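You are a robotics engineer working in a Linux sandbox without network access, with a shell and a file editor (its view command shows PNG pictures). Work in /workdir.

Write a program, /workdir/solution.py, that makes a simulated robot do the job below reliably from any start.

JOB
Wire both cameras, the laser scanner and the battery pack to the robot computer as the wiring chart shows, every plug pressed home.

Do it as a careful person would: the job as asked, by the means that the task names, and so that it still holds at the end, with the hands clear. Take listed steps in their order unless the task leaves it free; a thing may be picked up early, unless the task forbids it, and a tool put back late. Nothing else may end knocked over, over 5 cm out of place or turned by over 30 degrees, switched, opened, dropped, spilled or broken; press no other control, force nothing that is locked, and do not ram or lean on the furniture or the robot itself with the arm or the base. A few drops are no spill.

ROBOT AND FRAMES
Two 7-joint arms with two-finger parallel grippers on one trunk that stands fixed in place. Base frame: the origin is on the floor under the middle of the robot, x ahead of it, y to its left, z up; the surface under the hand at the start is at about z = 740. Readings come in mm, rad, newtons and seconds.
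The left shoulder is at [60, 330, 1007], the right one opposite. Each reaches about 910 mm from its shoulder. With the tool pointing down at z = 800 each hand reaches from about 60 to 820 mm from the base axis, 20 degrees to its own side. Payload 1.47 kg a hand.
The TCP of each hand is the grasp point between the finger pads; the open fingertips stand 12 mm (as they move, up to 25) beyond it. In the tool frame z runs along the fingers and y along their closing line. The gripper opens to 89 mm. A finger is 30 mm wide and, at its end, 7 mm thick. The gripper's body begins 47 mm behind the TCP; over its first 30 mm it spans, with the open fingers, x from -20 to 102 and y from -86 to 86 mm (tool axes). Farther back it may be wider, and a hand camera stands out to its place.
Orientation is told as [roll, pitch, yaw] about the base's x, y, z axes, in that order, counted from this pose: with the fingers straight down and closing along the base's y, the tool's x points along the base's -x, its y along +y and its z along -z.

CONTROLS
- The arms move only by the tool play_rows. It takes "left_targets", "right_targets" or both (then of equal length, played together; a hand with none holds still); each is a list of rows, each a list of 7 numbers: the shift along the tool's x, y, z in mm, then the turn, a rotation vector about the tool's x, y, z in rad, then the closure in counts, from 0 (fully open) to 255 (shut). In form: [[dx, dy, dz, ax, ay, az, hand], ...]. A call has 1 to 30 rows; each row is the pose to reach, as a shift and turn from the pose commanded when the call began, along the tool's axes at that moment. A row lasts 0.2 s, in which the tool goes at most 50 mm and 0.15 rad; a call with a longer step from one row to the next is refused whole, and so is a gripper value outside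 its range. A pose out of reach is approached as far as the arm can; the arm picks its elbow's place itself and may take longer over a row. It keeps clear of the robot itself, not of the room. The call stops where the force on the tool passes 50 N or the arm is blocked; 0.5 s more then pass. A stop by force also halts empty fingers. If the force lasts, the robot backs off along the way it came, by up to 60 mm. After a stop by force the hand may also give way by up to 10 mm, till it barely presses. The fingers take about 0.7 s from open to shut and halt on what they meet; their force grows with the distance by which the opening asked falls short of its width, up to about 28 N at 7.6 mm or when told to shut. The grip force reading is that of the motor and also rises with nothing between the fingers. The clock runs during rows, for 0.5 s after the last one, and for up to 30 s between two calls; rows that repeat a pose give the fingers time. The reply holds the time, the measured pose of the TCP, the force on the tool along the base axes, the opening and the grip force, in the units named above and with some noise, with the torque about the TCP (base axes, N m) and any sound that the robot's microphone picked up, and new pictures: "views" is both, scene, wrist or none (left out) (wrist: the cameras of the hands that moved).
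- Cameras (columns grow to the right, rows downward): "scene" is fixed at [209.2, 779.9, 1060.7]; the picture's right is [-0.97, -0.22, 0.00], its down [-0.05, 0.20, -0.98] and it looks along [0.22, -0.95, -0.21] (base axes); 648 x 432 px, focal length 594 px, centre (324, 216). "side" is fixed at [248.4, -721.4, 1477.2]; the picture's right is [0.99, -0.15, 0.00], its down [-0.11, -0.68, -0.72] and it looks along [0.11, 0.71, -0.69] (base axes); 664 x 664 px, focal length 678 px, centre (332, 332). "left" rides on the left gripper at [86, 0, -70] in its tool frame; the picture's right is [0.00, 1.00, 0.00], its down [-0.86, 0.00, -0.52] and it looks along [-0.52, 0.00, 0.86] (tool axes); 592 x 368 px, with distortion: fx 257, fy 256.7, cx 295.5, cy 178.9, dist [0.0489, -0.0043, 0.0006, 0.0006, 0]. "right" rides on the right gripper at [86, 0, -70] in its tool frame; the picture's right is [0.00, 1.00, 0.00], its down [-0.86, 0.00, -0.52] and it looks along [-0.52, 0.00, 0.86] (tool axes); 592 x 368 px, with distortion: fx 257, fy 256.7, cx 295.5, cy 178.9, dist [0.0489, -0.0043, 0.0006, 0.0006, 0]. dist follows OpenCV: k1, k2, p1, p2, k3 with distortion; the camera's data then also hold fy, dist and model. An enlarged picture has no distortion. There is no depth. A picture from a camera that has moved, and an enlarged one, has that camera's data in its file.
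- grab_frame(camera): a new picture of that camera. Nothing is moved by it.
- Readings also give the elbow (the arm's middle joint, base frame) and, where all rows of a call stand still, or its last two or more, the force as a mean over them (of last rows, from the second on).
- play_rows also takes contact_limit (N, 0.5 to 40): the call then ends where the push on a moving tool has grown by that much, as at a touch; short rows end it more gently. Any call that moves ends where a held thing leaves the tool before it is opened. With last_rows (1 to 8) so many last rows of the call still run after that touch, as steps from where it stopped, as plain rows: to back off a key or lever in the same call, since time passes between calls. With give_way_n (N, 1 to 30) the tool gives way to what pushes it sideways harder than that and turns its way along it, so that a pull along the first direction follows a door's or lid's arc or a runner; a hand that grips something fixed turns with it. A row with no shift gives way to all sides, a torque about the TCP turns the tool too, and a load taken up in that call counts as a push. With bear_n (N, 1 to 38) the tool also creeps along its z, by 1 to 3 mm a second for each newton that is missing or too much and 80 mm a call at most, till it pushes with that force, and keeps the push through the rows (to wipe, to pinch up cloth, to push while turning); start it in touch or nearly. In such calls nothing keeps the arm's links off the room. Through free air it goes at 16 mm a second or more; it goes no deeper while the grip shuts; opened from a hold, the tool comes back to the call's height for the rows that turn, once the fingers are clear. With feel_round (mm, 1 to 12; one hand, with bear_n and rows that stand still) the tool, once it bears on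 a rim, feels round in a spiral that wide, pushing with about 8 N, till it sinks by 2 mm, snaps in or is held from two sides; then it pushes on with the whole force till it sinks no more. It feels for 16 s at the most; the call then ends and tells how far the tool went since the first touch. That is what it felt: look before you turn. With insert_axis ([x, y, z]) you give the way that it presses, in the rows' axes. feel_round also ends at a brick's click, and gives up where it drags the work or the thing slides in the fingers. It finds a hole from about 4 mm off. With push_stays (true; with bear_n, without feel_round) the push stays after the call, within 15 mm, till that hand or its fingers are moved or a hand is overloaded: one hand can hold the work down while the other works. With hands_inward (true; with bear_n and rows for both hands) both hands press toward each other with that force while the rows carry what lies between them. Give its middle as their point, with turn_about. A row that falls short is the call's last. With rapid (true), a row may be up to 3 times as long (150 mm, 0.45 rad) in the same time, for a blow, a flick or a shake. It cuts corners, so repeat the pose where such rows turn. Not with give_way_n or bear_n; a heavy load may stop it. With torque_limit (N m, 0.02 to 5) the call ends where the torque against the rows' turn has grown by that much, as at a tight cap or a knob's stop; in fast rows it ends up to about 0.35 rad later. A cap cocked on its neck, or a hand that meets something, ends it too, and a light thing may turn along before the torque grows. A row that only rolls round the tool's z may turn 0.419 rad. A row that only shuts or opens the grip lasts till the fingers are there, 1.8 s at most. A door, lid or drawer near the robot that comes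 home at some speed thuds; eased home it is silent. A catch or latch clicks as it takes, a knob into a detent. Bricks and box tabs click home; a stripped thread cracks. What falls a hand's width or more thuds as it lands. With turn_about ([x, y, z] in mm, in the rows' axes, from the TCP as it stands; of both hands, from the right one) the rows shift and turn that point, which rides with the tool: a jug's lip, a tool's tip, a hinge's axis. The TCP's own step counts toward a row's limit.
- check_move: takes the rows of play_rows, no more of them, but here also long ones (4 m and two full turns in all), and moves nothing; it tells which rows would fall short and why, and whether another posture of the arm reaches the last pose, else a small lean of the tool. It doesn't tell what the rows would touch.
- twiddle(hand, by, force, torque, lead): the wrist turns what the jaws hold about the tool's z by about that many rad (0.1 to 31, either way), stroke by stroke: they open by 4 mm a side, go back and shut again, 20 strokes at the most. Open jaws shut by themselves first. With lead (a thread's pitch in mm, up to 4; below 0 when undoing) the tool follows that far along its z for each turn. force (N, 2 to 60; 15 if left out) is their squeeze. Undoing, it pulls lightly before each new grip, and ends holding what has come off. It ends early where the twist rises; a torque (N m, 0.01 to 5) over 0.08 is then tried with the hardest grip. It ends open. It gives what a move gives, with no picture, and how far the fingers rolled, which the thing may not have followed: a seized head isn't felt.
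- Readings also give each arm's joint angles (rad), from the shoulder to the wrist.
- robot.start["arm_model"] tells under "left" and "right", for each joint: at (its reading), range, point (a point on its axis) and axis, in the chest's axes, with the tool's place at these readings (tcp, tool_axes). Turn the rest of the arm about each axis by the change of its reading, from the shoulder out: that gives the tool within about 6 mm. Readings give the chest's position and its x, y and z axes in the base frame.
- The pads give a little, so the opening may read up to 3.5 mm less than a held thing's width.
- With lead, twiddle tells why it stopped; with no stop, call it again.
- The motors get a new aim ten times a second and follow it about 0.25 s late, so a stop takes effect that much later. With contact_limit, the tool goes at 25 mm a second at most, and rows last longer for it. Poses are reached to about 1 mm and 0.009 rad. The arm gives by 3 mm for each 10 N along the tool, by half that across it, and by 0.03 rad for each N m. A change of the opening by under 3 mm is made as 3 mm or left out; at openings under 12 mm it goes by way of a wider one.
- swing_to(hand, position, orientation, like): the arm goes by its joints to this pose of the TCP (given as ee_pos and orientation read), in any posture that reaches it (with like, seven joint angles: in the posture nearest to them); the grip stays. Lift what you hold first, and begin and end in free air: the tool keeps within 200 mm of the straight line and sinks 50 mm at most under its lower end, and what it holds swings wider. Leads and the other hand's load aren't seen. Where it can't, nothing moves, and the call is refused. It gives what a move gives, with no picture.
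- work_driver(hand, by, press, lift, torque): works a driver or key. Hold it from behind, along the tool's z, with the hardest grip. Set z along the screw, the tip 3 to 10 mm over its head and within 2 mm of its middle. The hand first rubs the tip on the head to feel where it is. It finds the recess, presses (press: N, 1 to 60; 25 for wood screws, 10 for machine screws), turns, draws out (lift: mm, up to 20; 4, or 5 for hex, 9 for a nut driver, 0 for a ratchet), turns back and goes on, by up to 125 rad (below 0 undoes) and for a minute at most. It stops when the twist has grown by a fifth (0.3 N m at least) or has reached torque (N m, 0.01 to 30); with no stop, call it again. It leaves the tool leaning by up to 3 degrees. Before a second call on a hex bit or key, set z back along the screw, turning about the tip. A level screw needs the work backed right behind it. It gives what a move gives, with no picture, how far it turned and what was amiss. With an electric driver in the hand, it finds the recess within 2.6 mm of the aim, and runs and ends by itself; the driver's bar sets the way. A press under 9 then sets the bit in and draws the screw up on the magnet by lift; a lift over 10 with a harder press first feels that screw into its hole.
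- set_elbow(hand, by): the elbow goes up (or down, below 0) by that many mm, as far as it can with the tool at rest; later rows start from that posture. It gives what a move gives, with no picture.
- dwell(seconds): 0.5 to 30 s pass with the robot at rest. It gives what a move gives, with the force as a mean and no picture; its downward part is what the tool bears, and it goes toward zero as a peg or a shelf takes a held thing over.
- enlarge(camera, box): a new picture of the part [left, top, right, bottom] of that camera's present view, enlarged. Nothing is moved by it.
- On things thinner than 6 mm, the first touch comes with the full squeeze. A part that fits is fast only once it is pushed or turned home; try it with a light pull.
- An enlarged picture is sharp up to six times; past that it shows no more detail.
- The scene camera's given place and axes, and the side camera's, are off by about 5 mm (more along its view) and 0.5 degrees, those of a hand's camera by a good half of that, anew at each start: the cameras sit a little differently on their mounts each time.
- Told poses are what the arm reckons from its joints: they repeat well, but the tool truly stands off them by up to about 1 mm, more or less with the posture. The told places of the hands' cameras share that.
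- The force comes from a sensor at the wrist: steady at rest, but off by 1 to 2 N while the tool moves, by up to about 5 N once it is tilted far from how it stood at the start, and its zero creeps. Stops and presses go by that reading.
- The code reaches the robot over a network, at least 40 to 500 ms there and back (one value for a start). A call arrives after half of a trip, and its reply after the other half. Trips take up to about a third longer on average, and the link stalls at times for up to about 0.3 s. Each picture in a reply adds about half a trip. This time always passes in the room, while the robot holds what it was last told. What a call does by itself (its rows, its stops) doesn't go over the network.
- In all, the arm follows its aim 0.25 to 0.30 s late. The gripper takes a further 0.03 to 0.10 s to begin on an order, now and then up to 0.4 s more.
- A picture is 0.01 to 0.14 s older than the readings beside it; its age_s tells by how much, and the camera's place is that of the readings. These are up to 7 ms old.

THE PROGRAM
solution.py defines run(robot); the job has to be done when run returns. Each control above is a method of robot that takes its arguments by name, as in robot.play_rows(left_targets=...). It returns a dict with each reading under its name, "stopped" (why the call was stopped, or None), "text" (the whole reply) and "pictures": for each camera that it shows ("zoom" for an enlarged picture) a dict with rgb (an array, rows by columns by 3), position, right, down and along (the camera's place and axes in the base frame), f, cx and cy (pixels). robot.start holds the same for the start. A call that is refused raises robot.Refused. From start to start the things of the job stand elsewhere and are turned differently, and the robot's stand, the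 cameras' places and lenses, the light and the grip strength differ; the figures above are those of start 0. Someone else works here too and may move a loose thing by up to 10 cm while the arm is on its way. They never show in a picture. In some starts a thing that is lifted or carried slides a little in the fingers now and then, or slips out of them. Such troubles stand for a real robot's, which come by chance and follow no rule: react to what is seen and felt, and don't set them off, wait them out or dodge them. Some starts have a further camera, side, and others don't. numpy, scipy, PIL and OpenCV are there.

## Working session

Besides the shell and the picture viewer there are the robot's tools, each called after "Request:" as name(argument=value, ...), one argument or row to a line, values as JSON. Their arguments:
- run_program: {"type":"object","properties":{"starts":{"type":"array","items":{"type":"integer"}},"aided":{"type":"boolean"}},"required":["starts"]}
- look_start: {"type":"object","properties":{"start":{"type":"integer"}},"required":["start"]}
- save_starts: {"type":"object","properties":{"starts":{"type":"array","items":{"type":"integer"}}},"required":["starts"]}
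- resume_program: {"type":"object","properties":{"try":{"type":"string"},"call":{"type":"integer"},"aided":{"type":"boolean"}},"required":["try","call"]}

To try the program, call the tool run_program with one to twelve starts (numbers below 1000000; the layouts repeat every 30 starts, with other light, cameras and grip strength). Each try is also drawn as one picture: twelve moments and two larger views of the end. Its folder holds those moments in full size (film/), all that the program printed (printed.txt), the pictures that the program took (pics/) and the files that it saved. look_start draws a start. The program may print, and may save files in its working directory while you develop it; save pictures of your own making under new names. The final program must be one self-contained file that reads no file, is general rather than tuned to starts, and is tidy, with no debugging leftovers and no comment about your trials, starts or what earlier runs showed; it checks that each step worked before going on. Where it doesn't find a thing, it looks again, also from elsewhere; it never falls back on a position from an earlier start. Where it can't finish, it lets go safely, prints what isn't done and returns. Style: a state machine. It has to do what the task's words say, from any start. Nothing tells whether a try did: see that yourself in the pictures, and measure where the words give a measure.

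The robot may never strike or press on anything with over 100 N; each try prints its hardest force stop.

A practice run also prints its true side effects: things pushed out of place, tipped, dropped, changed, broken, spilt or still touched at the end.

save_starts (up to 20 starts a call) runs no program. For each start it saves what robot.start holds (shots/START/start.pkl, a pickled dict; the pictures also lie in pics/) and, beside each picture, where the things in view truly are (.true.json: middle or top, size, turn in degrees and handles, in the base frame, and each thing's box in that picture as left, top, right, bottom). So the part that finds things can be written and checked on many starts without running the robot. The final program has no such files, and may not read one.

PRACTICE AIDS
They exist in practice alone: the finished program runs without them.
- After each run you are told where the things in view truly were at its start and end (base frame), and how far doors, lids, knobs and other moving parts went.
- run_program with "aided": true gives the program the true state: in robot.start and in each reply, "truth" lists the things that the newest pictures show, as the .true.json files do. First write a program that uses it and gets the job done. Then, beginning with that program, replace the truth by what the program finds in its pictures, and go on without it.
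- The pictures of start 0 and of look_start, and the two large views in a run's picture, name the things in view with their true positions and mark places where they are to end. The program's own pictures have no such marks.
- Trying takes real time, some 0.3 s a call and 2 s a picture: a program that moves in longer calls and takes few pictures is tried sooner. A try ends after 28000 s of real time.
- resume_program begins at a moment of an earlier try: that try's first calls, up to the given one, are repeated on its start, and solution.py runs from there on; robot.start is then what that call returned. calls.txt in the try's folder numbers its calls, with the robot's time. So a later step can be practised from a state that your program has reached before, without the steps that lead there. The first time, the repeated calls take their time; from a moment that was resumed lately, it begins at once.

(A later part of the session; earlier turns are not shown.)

View /workdir/runs/042_start152/film.png

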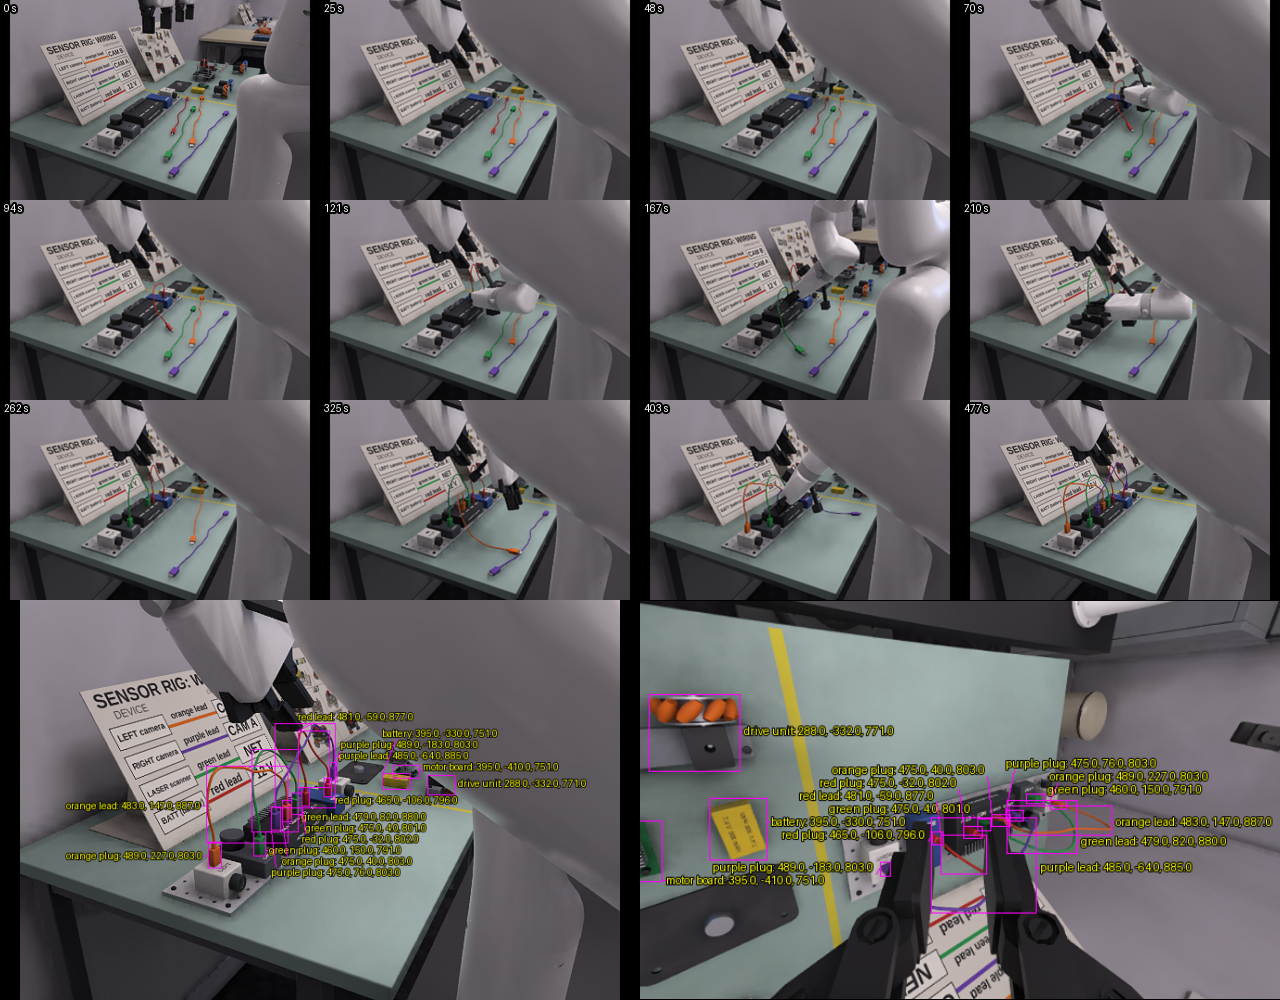

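Request:
run_program(
  starts=[162,163,164,165,166,167,168,169,170,171,172,173],
)

```text
start 162: the program ran to its end; ended at 577 s after 461 calls; force stops 0; side effects: none; picture: runs/043_start162/film.png
truly, at the start (base frame, mm): green lead middle [336.0, 104.0, 743.0]; green plug middle [369.0, 268.0, 746.0], turned -14.0 degrees; green plug middle [311.0, -61.0, 746.0], turned -7.0 degrees; red lead middle [371.0, 55.0, 743.0]; red plug middle [367.0, 201.0, 746.0], turned 1.0 degrees; red plug middle [374.0, -90.0, 746.0], turned 1.0 degrees; orange lead middle [311.0, 168.0, 744.0]; orange plug middle [374.0, 342.0, 745.0], turned -17.0 degrees; orange plug middle [214.0, 13.0, 745.0], turned -44.0 degrees; purple lead middle [280.0, 110.0, 743.0]; purple plug middle [294.0, 314.0, 745.0], turned -4.0 degrees; purple plug middle [266.0, -95.0, 745.0], turned -9.0 degrees; wiring chart middle [709.0, 111.0, 873.0], turned -93.0 degrees; battery middle [395.0, -230.0, 751.0], turned -86.0 degrees; drive unit middle [287.0, -232.0, 771.0], turned -90.0 degrees
truly, at the end (base frame, mm): green lead middle [487.0, 179.0, 878.0]; green plug middle [461.0, 250.0, 791.0], turned 91.0 degrees; green plug middle [475.0, 104.0, 801.0], turned -91.0 degrees; red lead middle [474.0, 43.0, 878.0]; red plug middle [475.0, 68.0, 802.0], turned 177.0 degrees; red plug middle [464.0, -6.0, 797.0], turned -89.0 degrees; orange lead middle [463.0, 211.0, 853.0]; orange plug middle [475.0, 140.0, 803.0], turned 90.0 degrees; orange plug middle [489.0, 327.0, 803.0], turned -89.0 degrees; purple lead middle [469.0, 46.0, 837.0]; purple plug middle [474.0, 176.0, 803.0], turned 89.0 degrees; purple plug middle [489.0, -83.0, 803.0], turned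 -91.0 degrees; drive unit middle [287.0, -232.0, 771.0], turned -90.0 degrees; battery middle [395.0, -230.0, 751.0], turned -86.0 degrees; drive unit middle [287.0, -318.0, 771.0], turned -90.0 degrees; motor board middle [395.0, -310.0, 751.0], turned -93.0 degrees
All eight plugs are home.

start 163: the program ran to its end; ended at 468 s after 388 calls; force stops 0; side effects: none; picture: runs/043_start163/film.png
truly, at the start (base frame, mm): green lead middle [388.0, -31.0, 743.0]; green plug middle [399.0, 136.0, 746.0], turned -4.0 degrees; green plug middle [376.0, -198.0, 746.0], turned -4.0 degrees; red lead middle [447.0, -4.0, 743.0]; red plug middle [458.0, 141.0, 746.0], turned -5.0 degrees; red plug middle [435.0, -149.0, 746.0], turned -5.0 degrees; orange lead middle [331.0, -82.0, 743.0]; orange plug middle [362.0, 96.0, 745.0], turned 4.0 degrees; orange plug middle [274.0, -257.0, 745.0], turned -14.0 degrees; purple lead middle [317.0, 33.0, 744.0]; purple plug middle [273.0, 233.0, 745.0], turned 9.0 degrees; purple plug middle [345.0, -167.0, 745.0], turned -3.0 degrees; drive unit middle [337.0, -332.0, 771.0], turned -90.0 degrees; battery middle [445.0, -330.0, 751.0], turned -86.0 degrees; top deck middle [555.0, -370.0, 748.0], turned -88.0 degrees; motor board middle [445.0, -410.0, 751.0], turned -93.0 degrees
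truly, at the end (base frame, mm): green lead middle [534.0, 68.0, 877.0]; green plug middle [511.0, 150.0, 791.0], turned 88.0 degrees; green plug middle [525.0, 4.0, 801.0], turned -92.0 degrees; red lead middle [529.0, -82.0, 874.0]; red plug middle [515.0, -106.0, 796.0], turned 95.0 degrees; red plug middle [525.0, -32.0, 802.0], turned -117.0 degrees; orange lead middle [542.0, 131.0, 891.0]; orange plug middle [539.0, 227.0, 803.0], turned 92.0 degrees; orange plug middle [525.0, 40.0, 802.0], turned -89.0 degrees; purple lead middle [543.0, -61.0, 887.0]; purple plug middle [525.0, 76.0, 803.0], turned 91.0 degrees; purple plug middle [539.0, -183.0, 803.0], turned -90.0 degrees; drive unit middle [337.0, -332.0, 771.0], turned -90.0 degrees; battery middle [445.0, -330.0, 751.0], turned -86.0 degrees; drive unit middle [337.0, -418.0, 771.0], turned -90.0 degrees; motor board middle [445.0, -410.0, 751.0], turned -93.0 degrees
All eight plugs are home.

start 164: the program ran to its end; ended at 528 s after 447 calls; force stops 0; side effects: none; picture: runs/043_start164/film.png
truly, at the start (base frame, mm): green lead middle [444.0, 121.0, 743.0]; green plug middle [460.0, 287.0, 746.0], turned -5.0 degrees; green plug middle [428.0, -46.0, 746.0], turned -5.0 degrees; red lead middle [486.0, 18.0, 743.0]; red plug middle [465.0, 163.0, 746.0], turned 8.0 degrees; red plug middle [505.0, -126.0, 746.0], turned 8.0 degrees; orange lead middle [389.0, 141.0, 743.0]; orange plug middle [401.0, 326.0, 745.0], turned -4.0 degrees; orange plug middle [377.0, -44.0, 745.0], turned -4.0 degrees; purple lead middle [348.0, 66.0, 743.0]; purple plug middle [329.0, 271.0, 745.0], turned 5.0 degrees; purple plug middle [367.0, -138.0, 745.0], turned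 5.0 degrees; drive unit middle [387.0, -232.0, 771.0], turned -90.0 degrees; battery middle [495.0, -230.0, 751.0], turned -86.0 degrees; wiring chart middle [811.0, -9.0, 873.0], turned -97.0 degrees; drive unit middle [387.0, -318.0, 771.0], turned -90.0 degrees
truly, at the end (base frame, mm): green lead middle [607.0, 178.0, 860.0]; green plug middle [561.0, 250.0, 791.0], turned 90.0 degrees; green plug middle [575.0, 104.0, 801.0], turned -91.0 degrees; red lead middle [585.0, 38.0, 877.0]; red plug middle [575.0, 68.0, 802.0], turned 91.0 degrees; red plug middle [565.0, -6.0, 796.0], turned -92.0 degrees; orange lead middle [578.0, 204.0, 830.0]; orange plug middle [575.0, 140.0, 803.0], turned 89.0 degrees; orange plug middle [588.0, 327.0, 803.0], turned -89.0 degrees; purple lead middle [591.0, 49.0, 887.0]; purple plug middle [575.0, 176.0, 802.0], turned 92.0 degrees; purple plug middle [589.0, -83.0, 802.0], turned -92.0 degrees; drive unit middle [387.0, -232.0, 771.0], turned -90.0 degrees; battery middle [495.0, -230.0, 751.0], turned -86.0 degrees; drive unit middle [387.0, -318.0, 771.0], turned -90.0 degrees; motor board middle [495.0, -310.0, 751.0], turned -93.0 degrees
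All eight plugs are home.

start 165: the program ran to its end; ended at 458 s after 384 calls; force stops 0; side effects: none; picture: runs/043_start165/film.png
truly, at the start (base frame, mm): green lead middle [329.0, -126.0, 745.0]; green plug middle [386.0, 30.0, 746.0], turned -24.0 degrees; green plug middle [320.0, -290.0, 746.0], turned 12.0 degrees; red lead middle [427.0, -145.0, 743.0]; red plug middle [429.0, 1.0, 746.0], turned -1.0 degrees; red plug middle [424.0, -291.0, 746.0], turned -1.0 degrees; orange lead middle [346.0, -45.0, 743.0]; orange plug middle [348.0, 140.0, 745.0], turned -9.0 degrees; orange plug middle [358.0, -230.0, 745.0], turned 1.0 degrees; purple lead middle [293.0, -139.0, 743.0]; purple plug middle [308.0, 66.0, 745.0], turned -4.0 degrees; purple plug middle [278.0, -344.0, 745.0], turned -4.0 degrees; drive unit middle [338.0, -432.0, 771.0], turned -90.0 degrees; battery middle [445.0, -430.0, 751.0], turned -86.0 degrees; drive unit middle [338.0, -518.0, 771.0], turned -90.0 degrees; motor board middle [445.0, -510.0, 751.0], turned -93.0 degrees
truly, at the end (base frame, mm): green lead middle [538.0, -34.0, 874.0]; green plug middle [511.0, 50.0, 791.0], turned 89.0 degrees; green plug middle [525.0, -96.0, 801.0], turned -90.0 degrees; red lead middle [526.0, -176.0, 879.0]; red plug middle [525.0, -132.0, 802.0], turned 90.0 degrees; red plug middle [515.0, -206.0, 796.0], turned -123.0 degrees; orange lead middle [548.0, 29.0, 890.0]; orange plug middle [539.0, 127.0, 803.0], turned 92.0 degrees; orange plug middle [525.0, -60.0, 803.0], turned -90.0 degrees; purple lead middle [545.0, -152.0, 888.0]; purple plug middle [525.0, -24.0, 803.0], turned 90.0 degrees; purple plug middle [539.0, -283.0, 803.0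], turned -89.0 degrees; drive unit middle [338.0, -432.0, 771.0], turned -90.0 degrees; battery middle [445.0, -430.0, 751.0], turned -86.0 degrees; drive unit middle [338.0, -518.0, 771.0], turned -90.0 degrees; motor board middle [445.0, -510.0, 751.0], turned -93.0 degrees
All eight plugs are home.

start 166: the program ran to its end; ended at 581 s after 395 calls; force stops 0; side effects: none; picture: runs/043_start166/film.png
truly, at the start (base frame, mm): green lead middle [409.0, 87.0, 743.0]; green plug middle [387.0, 253.0, 746.0], turned 7.0 degrees; green plug middle [430.0, -79.0, 746.0], turned 7.0 degrees; red lead middle [489.0, 36.0, 743.0]; red plug middle [505.0, 181.0, 746.0], turned -7.0 degrees; red plug middle [472.0, -108.0, 746.0], turned -7.0 degrees; orange lead middle [414.0, -68.0, 743.0]; orange plug middle [380.0, 115.0, 745.0], turned 10.0 degrees; orange plug middle [447.0, -250.0, 745.0], turned 10.0 degrees; purple lead middle [327.0, 26.0, 743.0]; purple plug middle [313.0, 231.0, 745.0], turned 4.0 degrees; purple plug middle [342.0, -179.0, 745.0], turned 4.0 degrees; drive unit middle [388.0, -332.0, 771.0], turned -90.0 degrees; battery middle [495.0, -330.0, 751.0], turned -86.0 degrees; wiring chart middle [790.0, 51.0, 873.0], turned -94.0 degrees; drive unit middle [388.0, -418.0, 771.0], turned -90.0 degrees
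truly, at the end (base frame, mm): green lead middle [579.0, 68.0, 878.0]; green plug middle [561.0, 150.0, 791.0], turned 91.0 degrees; green plug middle [575.0, 4.0, 801.0], turned -89.0 degrees; red lead middle [568.0, -78.0, 877.0]; red plug middle [564.0, -106.0, 797.0], turned 120.0 degrees; red plug middle [575.0, -32.0, 802.0], turned -89.0 degrees; orange lead middle [586.0, 144.0, 890.0]; orange plug middle [589.0, 227.0, 802.0], turned 90.0 degrees; orange plug middle [575.0, 40.0, 803.0], turned -91.0 degrees; purple lead middle [589.0, -63.0, 886.0]; purple plug middle [575.0, 76.0, 803.0], turned 91.0 degrees; purple plug middle [589.0, -183.0, 802.0], turned -88.0 degrees; drive unit middle [388.0, -332.0, 771.0], turned -90.0 degrees; battery middle [495.0, -330.0, 751.0], turned -86.0 degrees; drive unit middle [388.0, -418.0, 771.0], turned -90.0 degrees; motor board middle [495.0, -410.0, 751.0], turned -93.0 degrees
All eight plugs are home.

start 167: the program ran to its end; ended at 511 s after 397 calls; force stops 0; side effects: none; picture: runs/043_start167/film.png
truly, at the start (base frame, mm): green lead middle [439.0, 34.0, 744.0]; green plug middle [428.0, 201.0, 746.0], turned 3.0 degrees; green plug middle [450.0, -133.0, 746.0], turned 3.0 degrees; red lead middle [442.0, 166.0, 743.0]; red plug middle [470.0, 309.0, 746.0], turned -11.0 degrees; red plug middle [414.0, 23.0, 746.0], turned -10.0 degrees; orange lead middle [391.0, 138.0, 743.0]; orange plug middle [386.0, 323.0, 745.0], turned 1.0 degrees; orange plug middle [396.0, -48.0, 745.0], turned 1.0 degrees; purple lead middle [350.0, 146.0, 743.0]; purple plug middle [351.0, 352.0, 745.0], turned 0.0 degrees; purple plug middle [350.0, -59.0, 745.0], turned 0.0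 degrees; drive unit middle [388.0, -232.0, 771.0], turned -90.0 degrees; battery middle [495.0, -230.0, 751.0], turned -86.0 degrees; drive unit middle [388.0, -318.0, 771.0], turned -90.0 degrees; motor board middle [495.0, -310.0, 751.0], turned -93.0 degrees
truly, at the end (base frame, mm): green lead middle [584.0, 180.0, 879.0]; green plug middle [561.0, 250.0, 791.0], turned 90.0 degrees; green plug middle [575.0, 104.0, 801.0], turned -90.0 degrees; red lead middle [572.0, 20.0, 876.0]; red plug middle [565.0, -6.0, 796.0], turned 58.0 degrees; red plug middle [575.0, 68.0, 802.0], turned -90.0 degrees; orange lead middle [594.0, 228.0, 890.0]; orange plug middle [589.0, 327.0, 803.0], turned 90.0 degrees; orange plug middle [575.0, 140.0, 802.0], turned -90.0 degrees; purple lead middle [596.0, 37.0, 885.0]; purple plug middle [575.0, 176.0, 803.0], turned 89.0 degrees; purple plug middle [589.0, -83.0, 802.0], turned -91.0 degrees; drive unit middle [388.0, -232.0, 771.0], turned -90.0 degrees; battery middle [495.0, -230.0, 751.0], turned -86.0 degrees; drive unit middle [388.0, -318.0, 771.0], turned -90.0 degrees; motor board middle [495.0, -310.0, 751.0], turned -93.0 degrees
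All eight plugs are home.

start 168: the program ran to its end; ended at 483 s after 379 calls; force stops 0; side effects: none; picture: runs/043_start168/film.png
truly, at the start (base frame, mm): green lead middle [339.0, -66.0, 743.0]; green plug middle [358.0, 100.0, 746.0], turned -6.0 degrees; green plug middle [321.0, -232.0, 746.0], turned -6.0 degrees; red lead middle [389.0, 52.0, 743.0]; red plug middle [390.0, 198.0, 746.0], turned -1.0 degrees; red plug middle [385.0, -93.0, 746.0], turned -1.0 degrees; orange lead middle [290.0, -11.0, 743.0]; orange plug middle [294.0, 175.0, 745.0], turned -1.0 degrees; orange plug middle [285.0, -196.0, 745.0], turned -1.0 degrees; purple lead middle [258.0, 45.0, 743.0]; purple plug middle [266.0, 250.0, 745.0], turned -2.0 degrees; purple plug middle [250.0, -161.0, 745.0], turned -2.0 degrees; wiring chart middle [713.0, -74.0, 873.0], turned -88.0 degrees; battery middle [395.0, -330.0, 751.0], turned -86.0 degrees; drive unit middle [287.0, -332.0, 771.0], turned -90.0 degrees; top deck middle [505.0, -370.0, 748.0], turned -88.0 degrees
truly, at the end (base frame, mm): green lead middle [485.0, 73.0, 878.0]; green plug middle [461.0, 150.0, 791.0], turned 91.0 degrees; green plug middle [475.0, 4.0, 801.0], turned -91.0 degrees; red lead middle [475.0, -81.0, 875.0]; red plug middle [465.0, -105.0, 796.0], turned 123.0 degrees; red plug middle [475.0, -32.0, 802.0], turned -122.0 degrees; orange lead middle [497.0, 133.0, 891.0]; orange plug middle [489.0, 227.0, 803.0], turned 90.0 degrees; orange plug middle [475.0, 40.0, 803.0], turned -91.0 degrees; purple lead middle [490.0, -64.0, 885.0]; purple plug middle [475.0, 76.0, 802.0], turned 90.0 degrees; purple plug middle [489.0, -183.0, 803.0], turned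 -91.0 degrees; drive unit middle [287.0, -332.0, 771.0], turned -90.0 degrees; battery middle [395.0, -330.0, 751.0], turned -86.0 degrees; motor board middle [395.0, -410.0, 751.0], turned -93.0 degrees; top deck middle [505.0, -370.0, 748.0], turned -88.0 degrees
All eight plugs are home.

start 169: the program ran to its end; ended at 544 s after 435 calls; force stops 0; side effects: none; picture: runs/043_start169/film.png
truly, at the start (base frame, mm): green lead middle [401.0, -10.0, 745.0]; green plug middle [417.0, 156.0, 746.0], turned -5.0 degrees; green plug middle [409.0, -177.0, 746.0], turned 14.0 degrees; red lead middle [475.0, 16.0, 743.0]; red plug middle [490.0, 161.0, 746.0], turned -6.0 degrees; red plug middle [458.0, -129.0, 746.0], turned -6.0 degrees; orange lead middle [415.0, -113.0, 743.0]; orange plug middle [394.0, 70.0, 745.0], turned -6.0 degrees; orange plug middle [451.0, -295.0, 745.0], turned 8.0 degrees; purple lead middle [358.0, -82.0, 743.0]; purple plug middle [355.0, 123.0, 745.0], turned 1.0 degrees; purple plug middle [361.0, -288.0, 745.0], turned 1.0 degrees; drive unit middle [388.0, -382.0, 771.0], turned -90.0 degrees; battery middle [495.0, -380.0, 751.0], turned -86.0 degrees; drive unit middle [388.0, -468.0, 771.0], turned -90.0 degrees; motor board middle [495.0, -460.0, 751.0], turned -93.0 degrees
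truly, at the end (base frame, mm): green lead middle [588.0, 21.0, 876.0]; green plug middle [561.0, 100.0, 791.0], turned 89.0 degrees; green plug middle [575.0, -46.0, 801.0], turned -90.0 degrees; red lead middle [579.0, -130.0, 875.0]; red plug middle [565.0, -156.0, 796.0], turned 88.0 degrees; red plug middle [575.0, -82.0, 802.0], turned -87.0 degrees; orange lead middle [593.0, 96.0, 887.0]; orange plug middle [589.0, 177.0, 803.0], turned 90.0 degrees; orange plug middle [575.0, -10.0, 803.0], turned -91.0 degrees; purple lead middle [602.0, -97.0, 882.0]; purple plug middle [575.0, 26.0, 803.0], turned 91.0 degrees; purple plug middle [589.0, -233.0, 803.0], turned -90.0 degrees; drive unit middle [388.0, -382.0, 771.0], turned -90.0 degrees; battery middle [495.0, -380.0, 751.0], turned -86.0 degrees; drive unit middle [388.0, -468.0, 771.0], turned -90.0 degrees; motor board middle [495.0, -460.0, 751.0], turned -93.0 degrees
All eight plugs are home.

start 170: the program ran to its end; ended at 492 s after 391 calls; force stops 0; side effects: none; picture: runs/043_start170/film.png
truly, at the start (base frame, mm): green lead middle [417.0, 32.0, 743.0]; green plug middle [391.0, 197.0, 746.0], turned 9.0 degrees; green plug middle [443.0, -134.0, 746.0], turned 9.0 degrees; red lead middle [498.0, -10.0, 743.0]; red plug middle [502.0, 136.0, 746.0], turned -2.0 degrees; red plug middle [494.0, -156.0, 746.0], turned -2.0 degrees; orange lead middle [401.0, -84.0, 743.0]; orange plug middle [353.0, 94.0, 745.0], turned 19.0 degrees; orange plug middle [427.0, -268.0, 745.0], turned 4.0 degrees; purple lead middle [324.0, -82.0, 743.0]; purple plug middle [315.0, 124.0, 745.0], turned 3.0 degrees; purple plug middle [333.0, -287.0, 745.0], turned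 3.0 degrees; drive unit middle [388.0, -382.0, 771.0], turned -90.0 degrees; battery middle [495.0, -380.0, 751.0], turned -86.0 degrees; drive unit middle [388.0, -468.0, 771.0], turned -90.0 degrees; motor board middle [495.0, -460.0, 751.0], turned -93.0 degrees
truly, at the end (base frame, mm): green lead middle [579.0, 19.0, 879.0]; green plug middle [561.0, 100.0, 791.0], turned 90.0 degrees; green plug middle [575.0, -46.0, 801.0], turned -89.0 degrees; red lead middle [560.0, -119.0, 878.0]; red plug middle [565.0, -155.0, 796.0], turned 149.0 degrees; red plug middle [575.0, -82.0, 802.0], turned -84.0 degrees; orange lead middle [584.0, 95.0, 890.0]; orange plug middle [589.0, 177.0, 803.0], turned 88.0 degrees; orange plug middle [575.0, -10.0, 803.0], turned -90.0 degrees; purple lead middle [565.0, -102.0, 831.0]; purple plug middle [574.0, 26.0, 803.0], turned 92.0 degrees; purple plug middle [589.0, -233.0, 803.0], turned -88.0 degrees; drive unit middle [388.0, -382.0, 771.0], turned -90.0 degrees; battery middle [495.0, -380.0, 751.0], turned -86.0 degrees; drive unit middle [388.0, -468.0, 771.0], turned -90.0 degrees; motor board middle [495.0, -460.0, 751.0], turned -93.0 degrees
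All eight plugs are home.

start 171: the program ran to its end; ended at 928 s after 650 calls; force stops 0; side effects: none; picture: runs/043_start171/film.png
truly, at the start (base frame, mm): green lead middle [328.0, 110.0, 743.0]; green plug middle [322.0, 277.0, 746.0], turned 0.0 degrees; green plug middle [338.0, -57.0, 746.0], turned 5.0 degrees; red lead middle [399.0, 67.0, 743.0]; red plug middle [389.0, 212.0, 746.0], turned 3.0 degrees; red plug middle [407.0, -79.0, 746.0], turned 4.0 degrees; orange lead middle [316.0, 1.0, 743.0]; orange plug middle [289.0, 185.0, 745.0], turned 8.0 degrees; orange plug middle [342.0, -183.0, 745.0], turned 8.0 degrees; purple lead middle [261.0, -12.0, 743.0]; purple plug middle [228.0, 191.0, 745.0], turned 9.0 degrees; purple plug middle [294.0, -215.0, 745.0], turned 9.0 degrees; drive unit middle [288.0, -282.0, 771.0], turned -90.0 degrees; battery middle [395.0, -280.0, 751.0], turned -86.0 degrees; top deck middle [505.0, -320.0, 748.0], turned -88.0 degrees; motor board middle [395.0, -360.0, 751.0], turned -93.0 degrees
truly, at the end (base frame, mm): green lead middle [479.0, 119.0, 879.0]; green plug middle [461.0, 200.0, 791.0], turned 91.0 degrees; green plug middle [475.0, 54.0, 801.0], turned -90.0 degrees; red lead middle [442.0, -3.0, 823.0]; red plug middle [475.0, 18.0, 802.0], turned 63.0 degrees; red plug middle [464.0, -56.0, 796.0], turned 59.0 degrees; orange lead middle [488.0, 197.0, 888.0]; orange plug middle [489.0, 277.0, 803.0], turned 89.0 degrees; orange plug middle [475.0, 90.0, 803.0], turned -90.0 degrees; purple lead middle [460.0, -23.0, 838.0]; purple plug middle [475.0, 126.0, 803.0], turned 88.0 degrees; purple plug middle [489.0, -133.0, 803.0], turned -91.0 degrees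; drive unit middle [288.0, -282.0, 771.0], turned -90.0 degrees; battery middle [395.0, -280.0, 751.0], turned -86.0 degrees; drive unit middle [288.0, -368.0, 771.0], turned -90.0 degrees; motor board middle [395.0, -360.0, 751.0], turned -93.0 degrees
inspect: the plug in 12 V is not home
All eight plugs are home.

start 172: the program ran to its end; ended at 530 s after 390 calls; force stops 0; side effects: none; picture: runs/043_start172/film.png
truly, at the start (base frame, mm): green lead middle [487.0, 56.0, 743.0]; green plug middle [469.0, 223.0, 746.0], turned 6.0 degrees; green plug middle [504.0, -111.0, 746.0], turned 6.0 degrees; red lead middle [553.0, -86.0, 743.0]; red plug middle [546.0, 59.0, 746.0], turned 3.0 degrees; red plug middle [559.0, -232.0, 746.0], turned 3.0 degrees; orange lead middle [420.0, -63.0, 743.0]; orange plug middle [432.0, 122.0, 745.0], turned -4.0 degrees; orange plug middle [408.0, -248.0, 745.0], turned -4.0 degrees; purple lead middle [373.0, 47.0, 743.0]; purple plug middle [375.0, 253.0, 745.0], turned 0.0 degrees; purple plug middle [371.0, -158.0, 745.0], turned 0.0 degrees; drive unit middle [438.0, -332.0, 771.0], turned -90.0 degrees; battery middle [545.0, -330.0, 751.0], turned -86.0 degrees; drive unit middle [438.0, -418.0, 771.0], turned -90.0 degrees; motor board middle [545.0, -410.0, 751.0], turned -93.0 degrees
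truly, at the end (base frame, mm): green lead middle [633.0, 82.0, 879.0]; green plug middle [611.0, 150.0, 791.0], turned 91.0 degrees; green plug middle [625.0, 4.0, 801.0], turned -91.0 degrees; red lead middle [634.0, -60.0, 876.0]; red plug middle [625.0, -32.0, 802.0], turned 144.0 degrees; red plug middle [615.0, -106.0, 796.0], turned -117.0 degrees; orange lead middle [637.0, 144.0, 890.0]; orange plug middle [639.0, 227.0, 803.0], turned 91.0 degrees; orange plug middle [625.0, 40.0, 803.0], turned -90.0 degrees; purple lead middle [638.0, -63.0, 886.0]; purple plug middle [625.0, 76.0, 803.0], turned 90.0 degrees; purple plug middle [639.0, -183.0, 803.0], turned -93.0 degrees; drive unit middle [438.0, -332.0, 771.0], turned -90.0 degrees; battery middle [545.0, -330.0, 751.0], turned -86.0 degrees; drive unit middle [438.0, -418.0, 771.0], turned -90.0 degrees; motor board middle [545.0, -410.0, 751.0], turned -93.0 degrees
All eight plugs are home.

start 173: the program ran to its end; ended at 608 s after 413 calls; force stops 0; side effects: none; picture: runs/043_start173/film.png
truly, at the start (base frame, mm): green lead middle [461.0, -69.0, 743.0]; green plug middle [456.0, 98.0, 746.0], turned 2.0 degrees; green plug middle [467.0, -236.0, 746.0], turned 2.0 degrees; red lead middle [544.0, 92.0, 743.0]; red plug middle [533.0, 237.0, 746.0], turned 4.0 degrees; red plug middle [553.0, -53.0, 746.0], turned 4.0 degrees; orange lead middle [428.0, 28.0, 743.0]; orange plug middle [433.0, 213.0, 745.0], turned -2.0 degrees; orange plug middle [422.0, -158.0, 745.0], turned -2.0 degrees; purple lead middle [370.0, 48.0, 743.0]; purple plug middle [367.0, 254.0, 745.0], turned 1.0 degrees; purple plug middle [372.0, -157.0, 745.0], turned 1.0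 degrees; drive unit middle [438.0, -332.0, 771.0], turned -90.0 degrees; battery middle [545.0, -330.0, 751.0], turned -86.0 degrees; drive unit middle [438.0, -418.0, 771.0], turned -90.0 degrees
truly, at the end (base frame, mm): green lead middle [631.0, 69.0, 878.0]; green plug middle [611.0, 150.0, 791.0], turned 92.0 degrees; green plug middle [625.0, 4.0, 801.0], turned -89.0 degrees; red lead middle [616.0, -76.0, 878.0]; red plug middle [615.0, -106.0, 796.0], turned 155.0 degrees; red plug middle [625.0, -33.0, 803.0], turned -89.0 degrees; orange lead middle [640.0, 129.0, 891.0]; orange plug middle [639.0, 227.0, 803.0], turned 89.0 degrees; orange plug middle [625.0, 40.0, 803.0], turned -91.0 degrees; purple lead middle [638.0, -64.0, 886.0]; purple plug middle [625.0, 76.0, 803.0], turned 88.0 degrees; purple plug middle [639.0, -183.0, 802.0], turned -92.0 degrees; drive unit middle [438.0, -332.0, 771.0], turned -90.0 degrees; battery middle [545.0, -330.0, 751.0], turned -86.0 degrees; drive unit middle [438.0, -418.0, 771.0], turned -90.0 degrees; motor board middle [545.0, -410.0, 751.0], turned -93.0 degrees
take: the fingers have too little of the orange plug
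All eight plugs are home.
```

View /workdir/runs/043_start171/film.png

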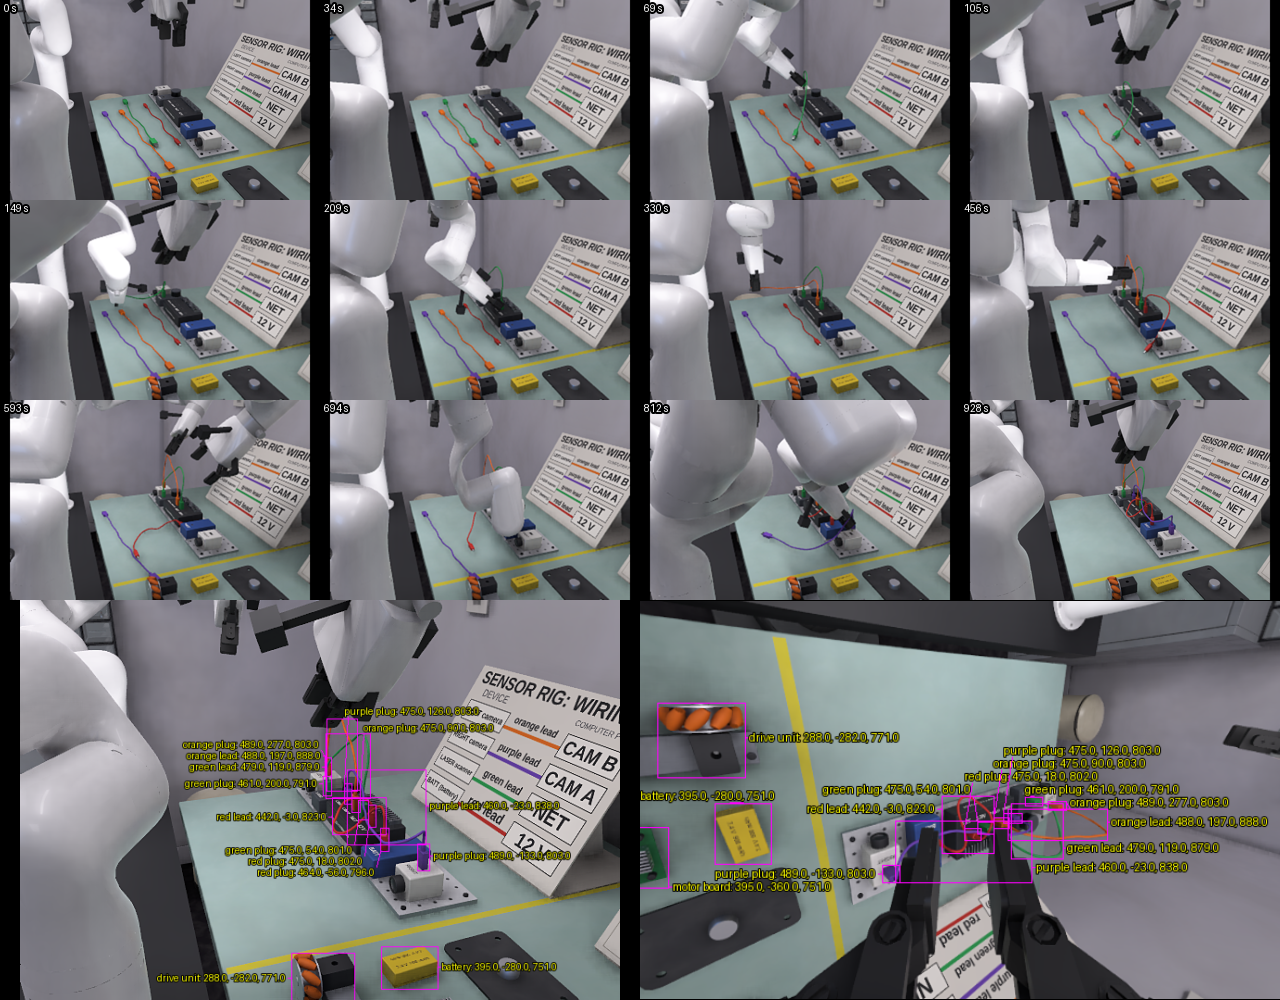

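```bash
cd /workdir && ls runs/043_start171; ls runs/043_start171/pics | wc -l; cat runs/043_start171/printed.txt; awk '{print $1,$2,$4}' runs/043_start171/calls.txt | sed -n 60,650p | awk '{c=substr($3,1,1); printf "%s", c; if (NR%100==0) print " " $1, $2}'
```

```text
calls.txt
film
film.png
pics
printed.txt
solution.py
384
inspect: the plug in 12 V is not home
All eight plugs are home.
ppppppppppssedeeesspssspeeeepsspsssspppppsppppssdeeeepsspeppppessspepepppppppppppppppssedeeeeeeeeeps 159 229.3
ssspeppppesssspepepppppppppppppssssedeeesspsspeeeepsspsssssspppppsppppsssedeeepssspeppppessspepepppp 259 379.0
pppppppppppssssedeeeeepsspeppppessspepepppppppppppppssssedeeesspsspeeeepsspsssssspppppssspppppssssss 359 534.4
sssdeeeeeeeeeeeessdeeeeeeeeeeeessdeeeeeeeeeeeesssssdeeeeeesspsspeeeepsspsspsssspeppppppesppppsssedee 459 662.0
eeepsspeppppessspepepppppppppppppsssedeeepsssspeppppesssspepeppppppppppppsssedeeeeepsspeppppessssspe 559 808.7
pepppppppppppppssssedeeepssssssspeppppesspepepppppppppppppsssssssssdeeeeeeeeeeeeeeeeeesssss
```

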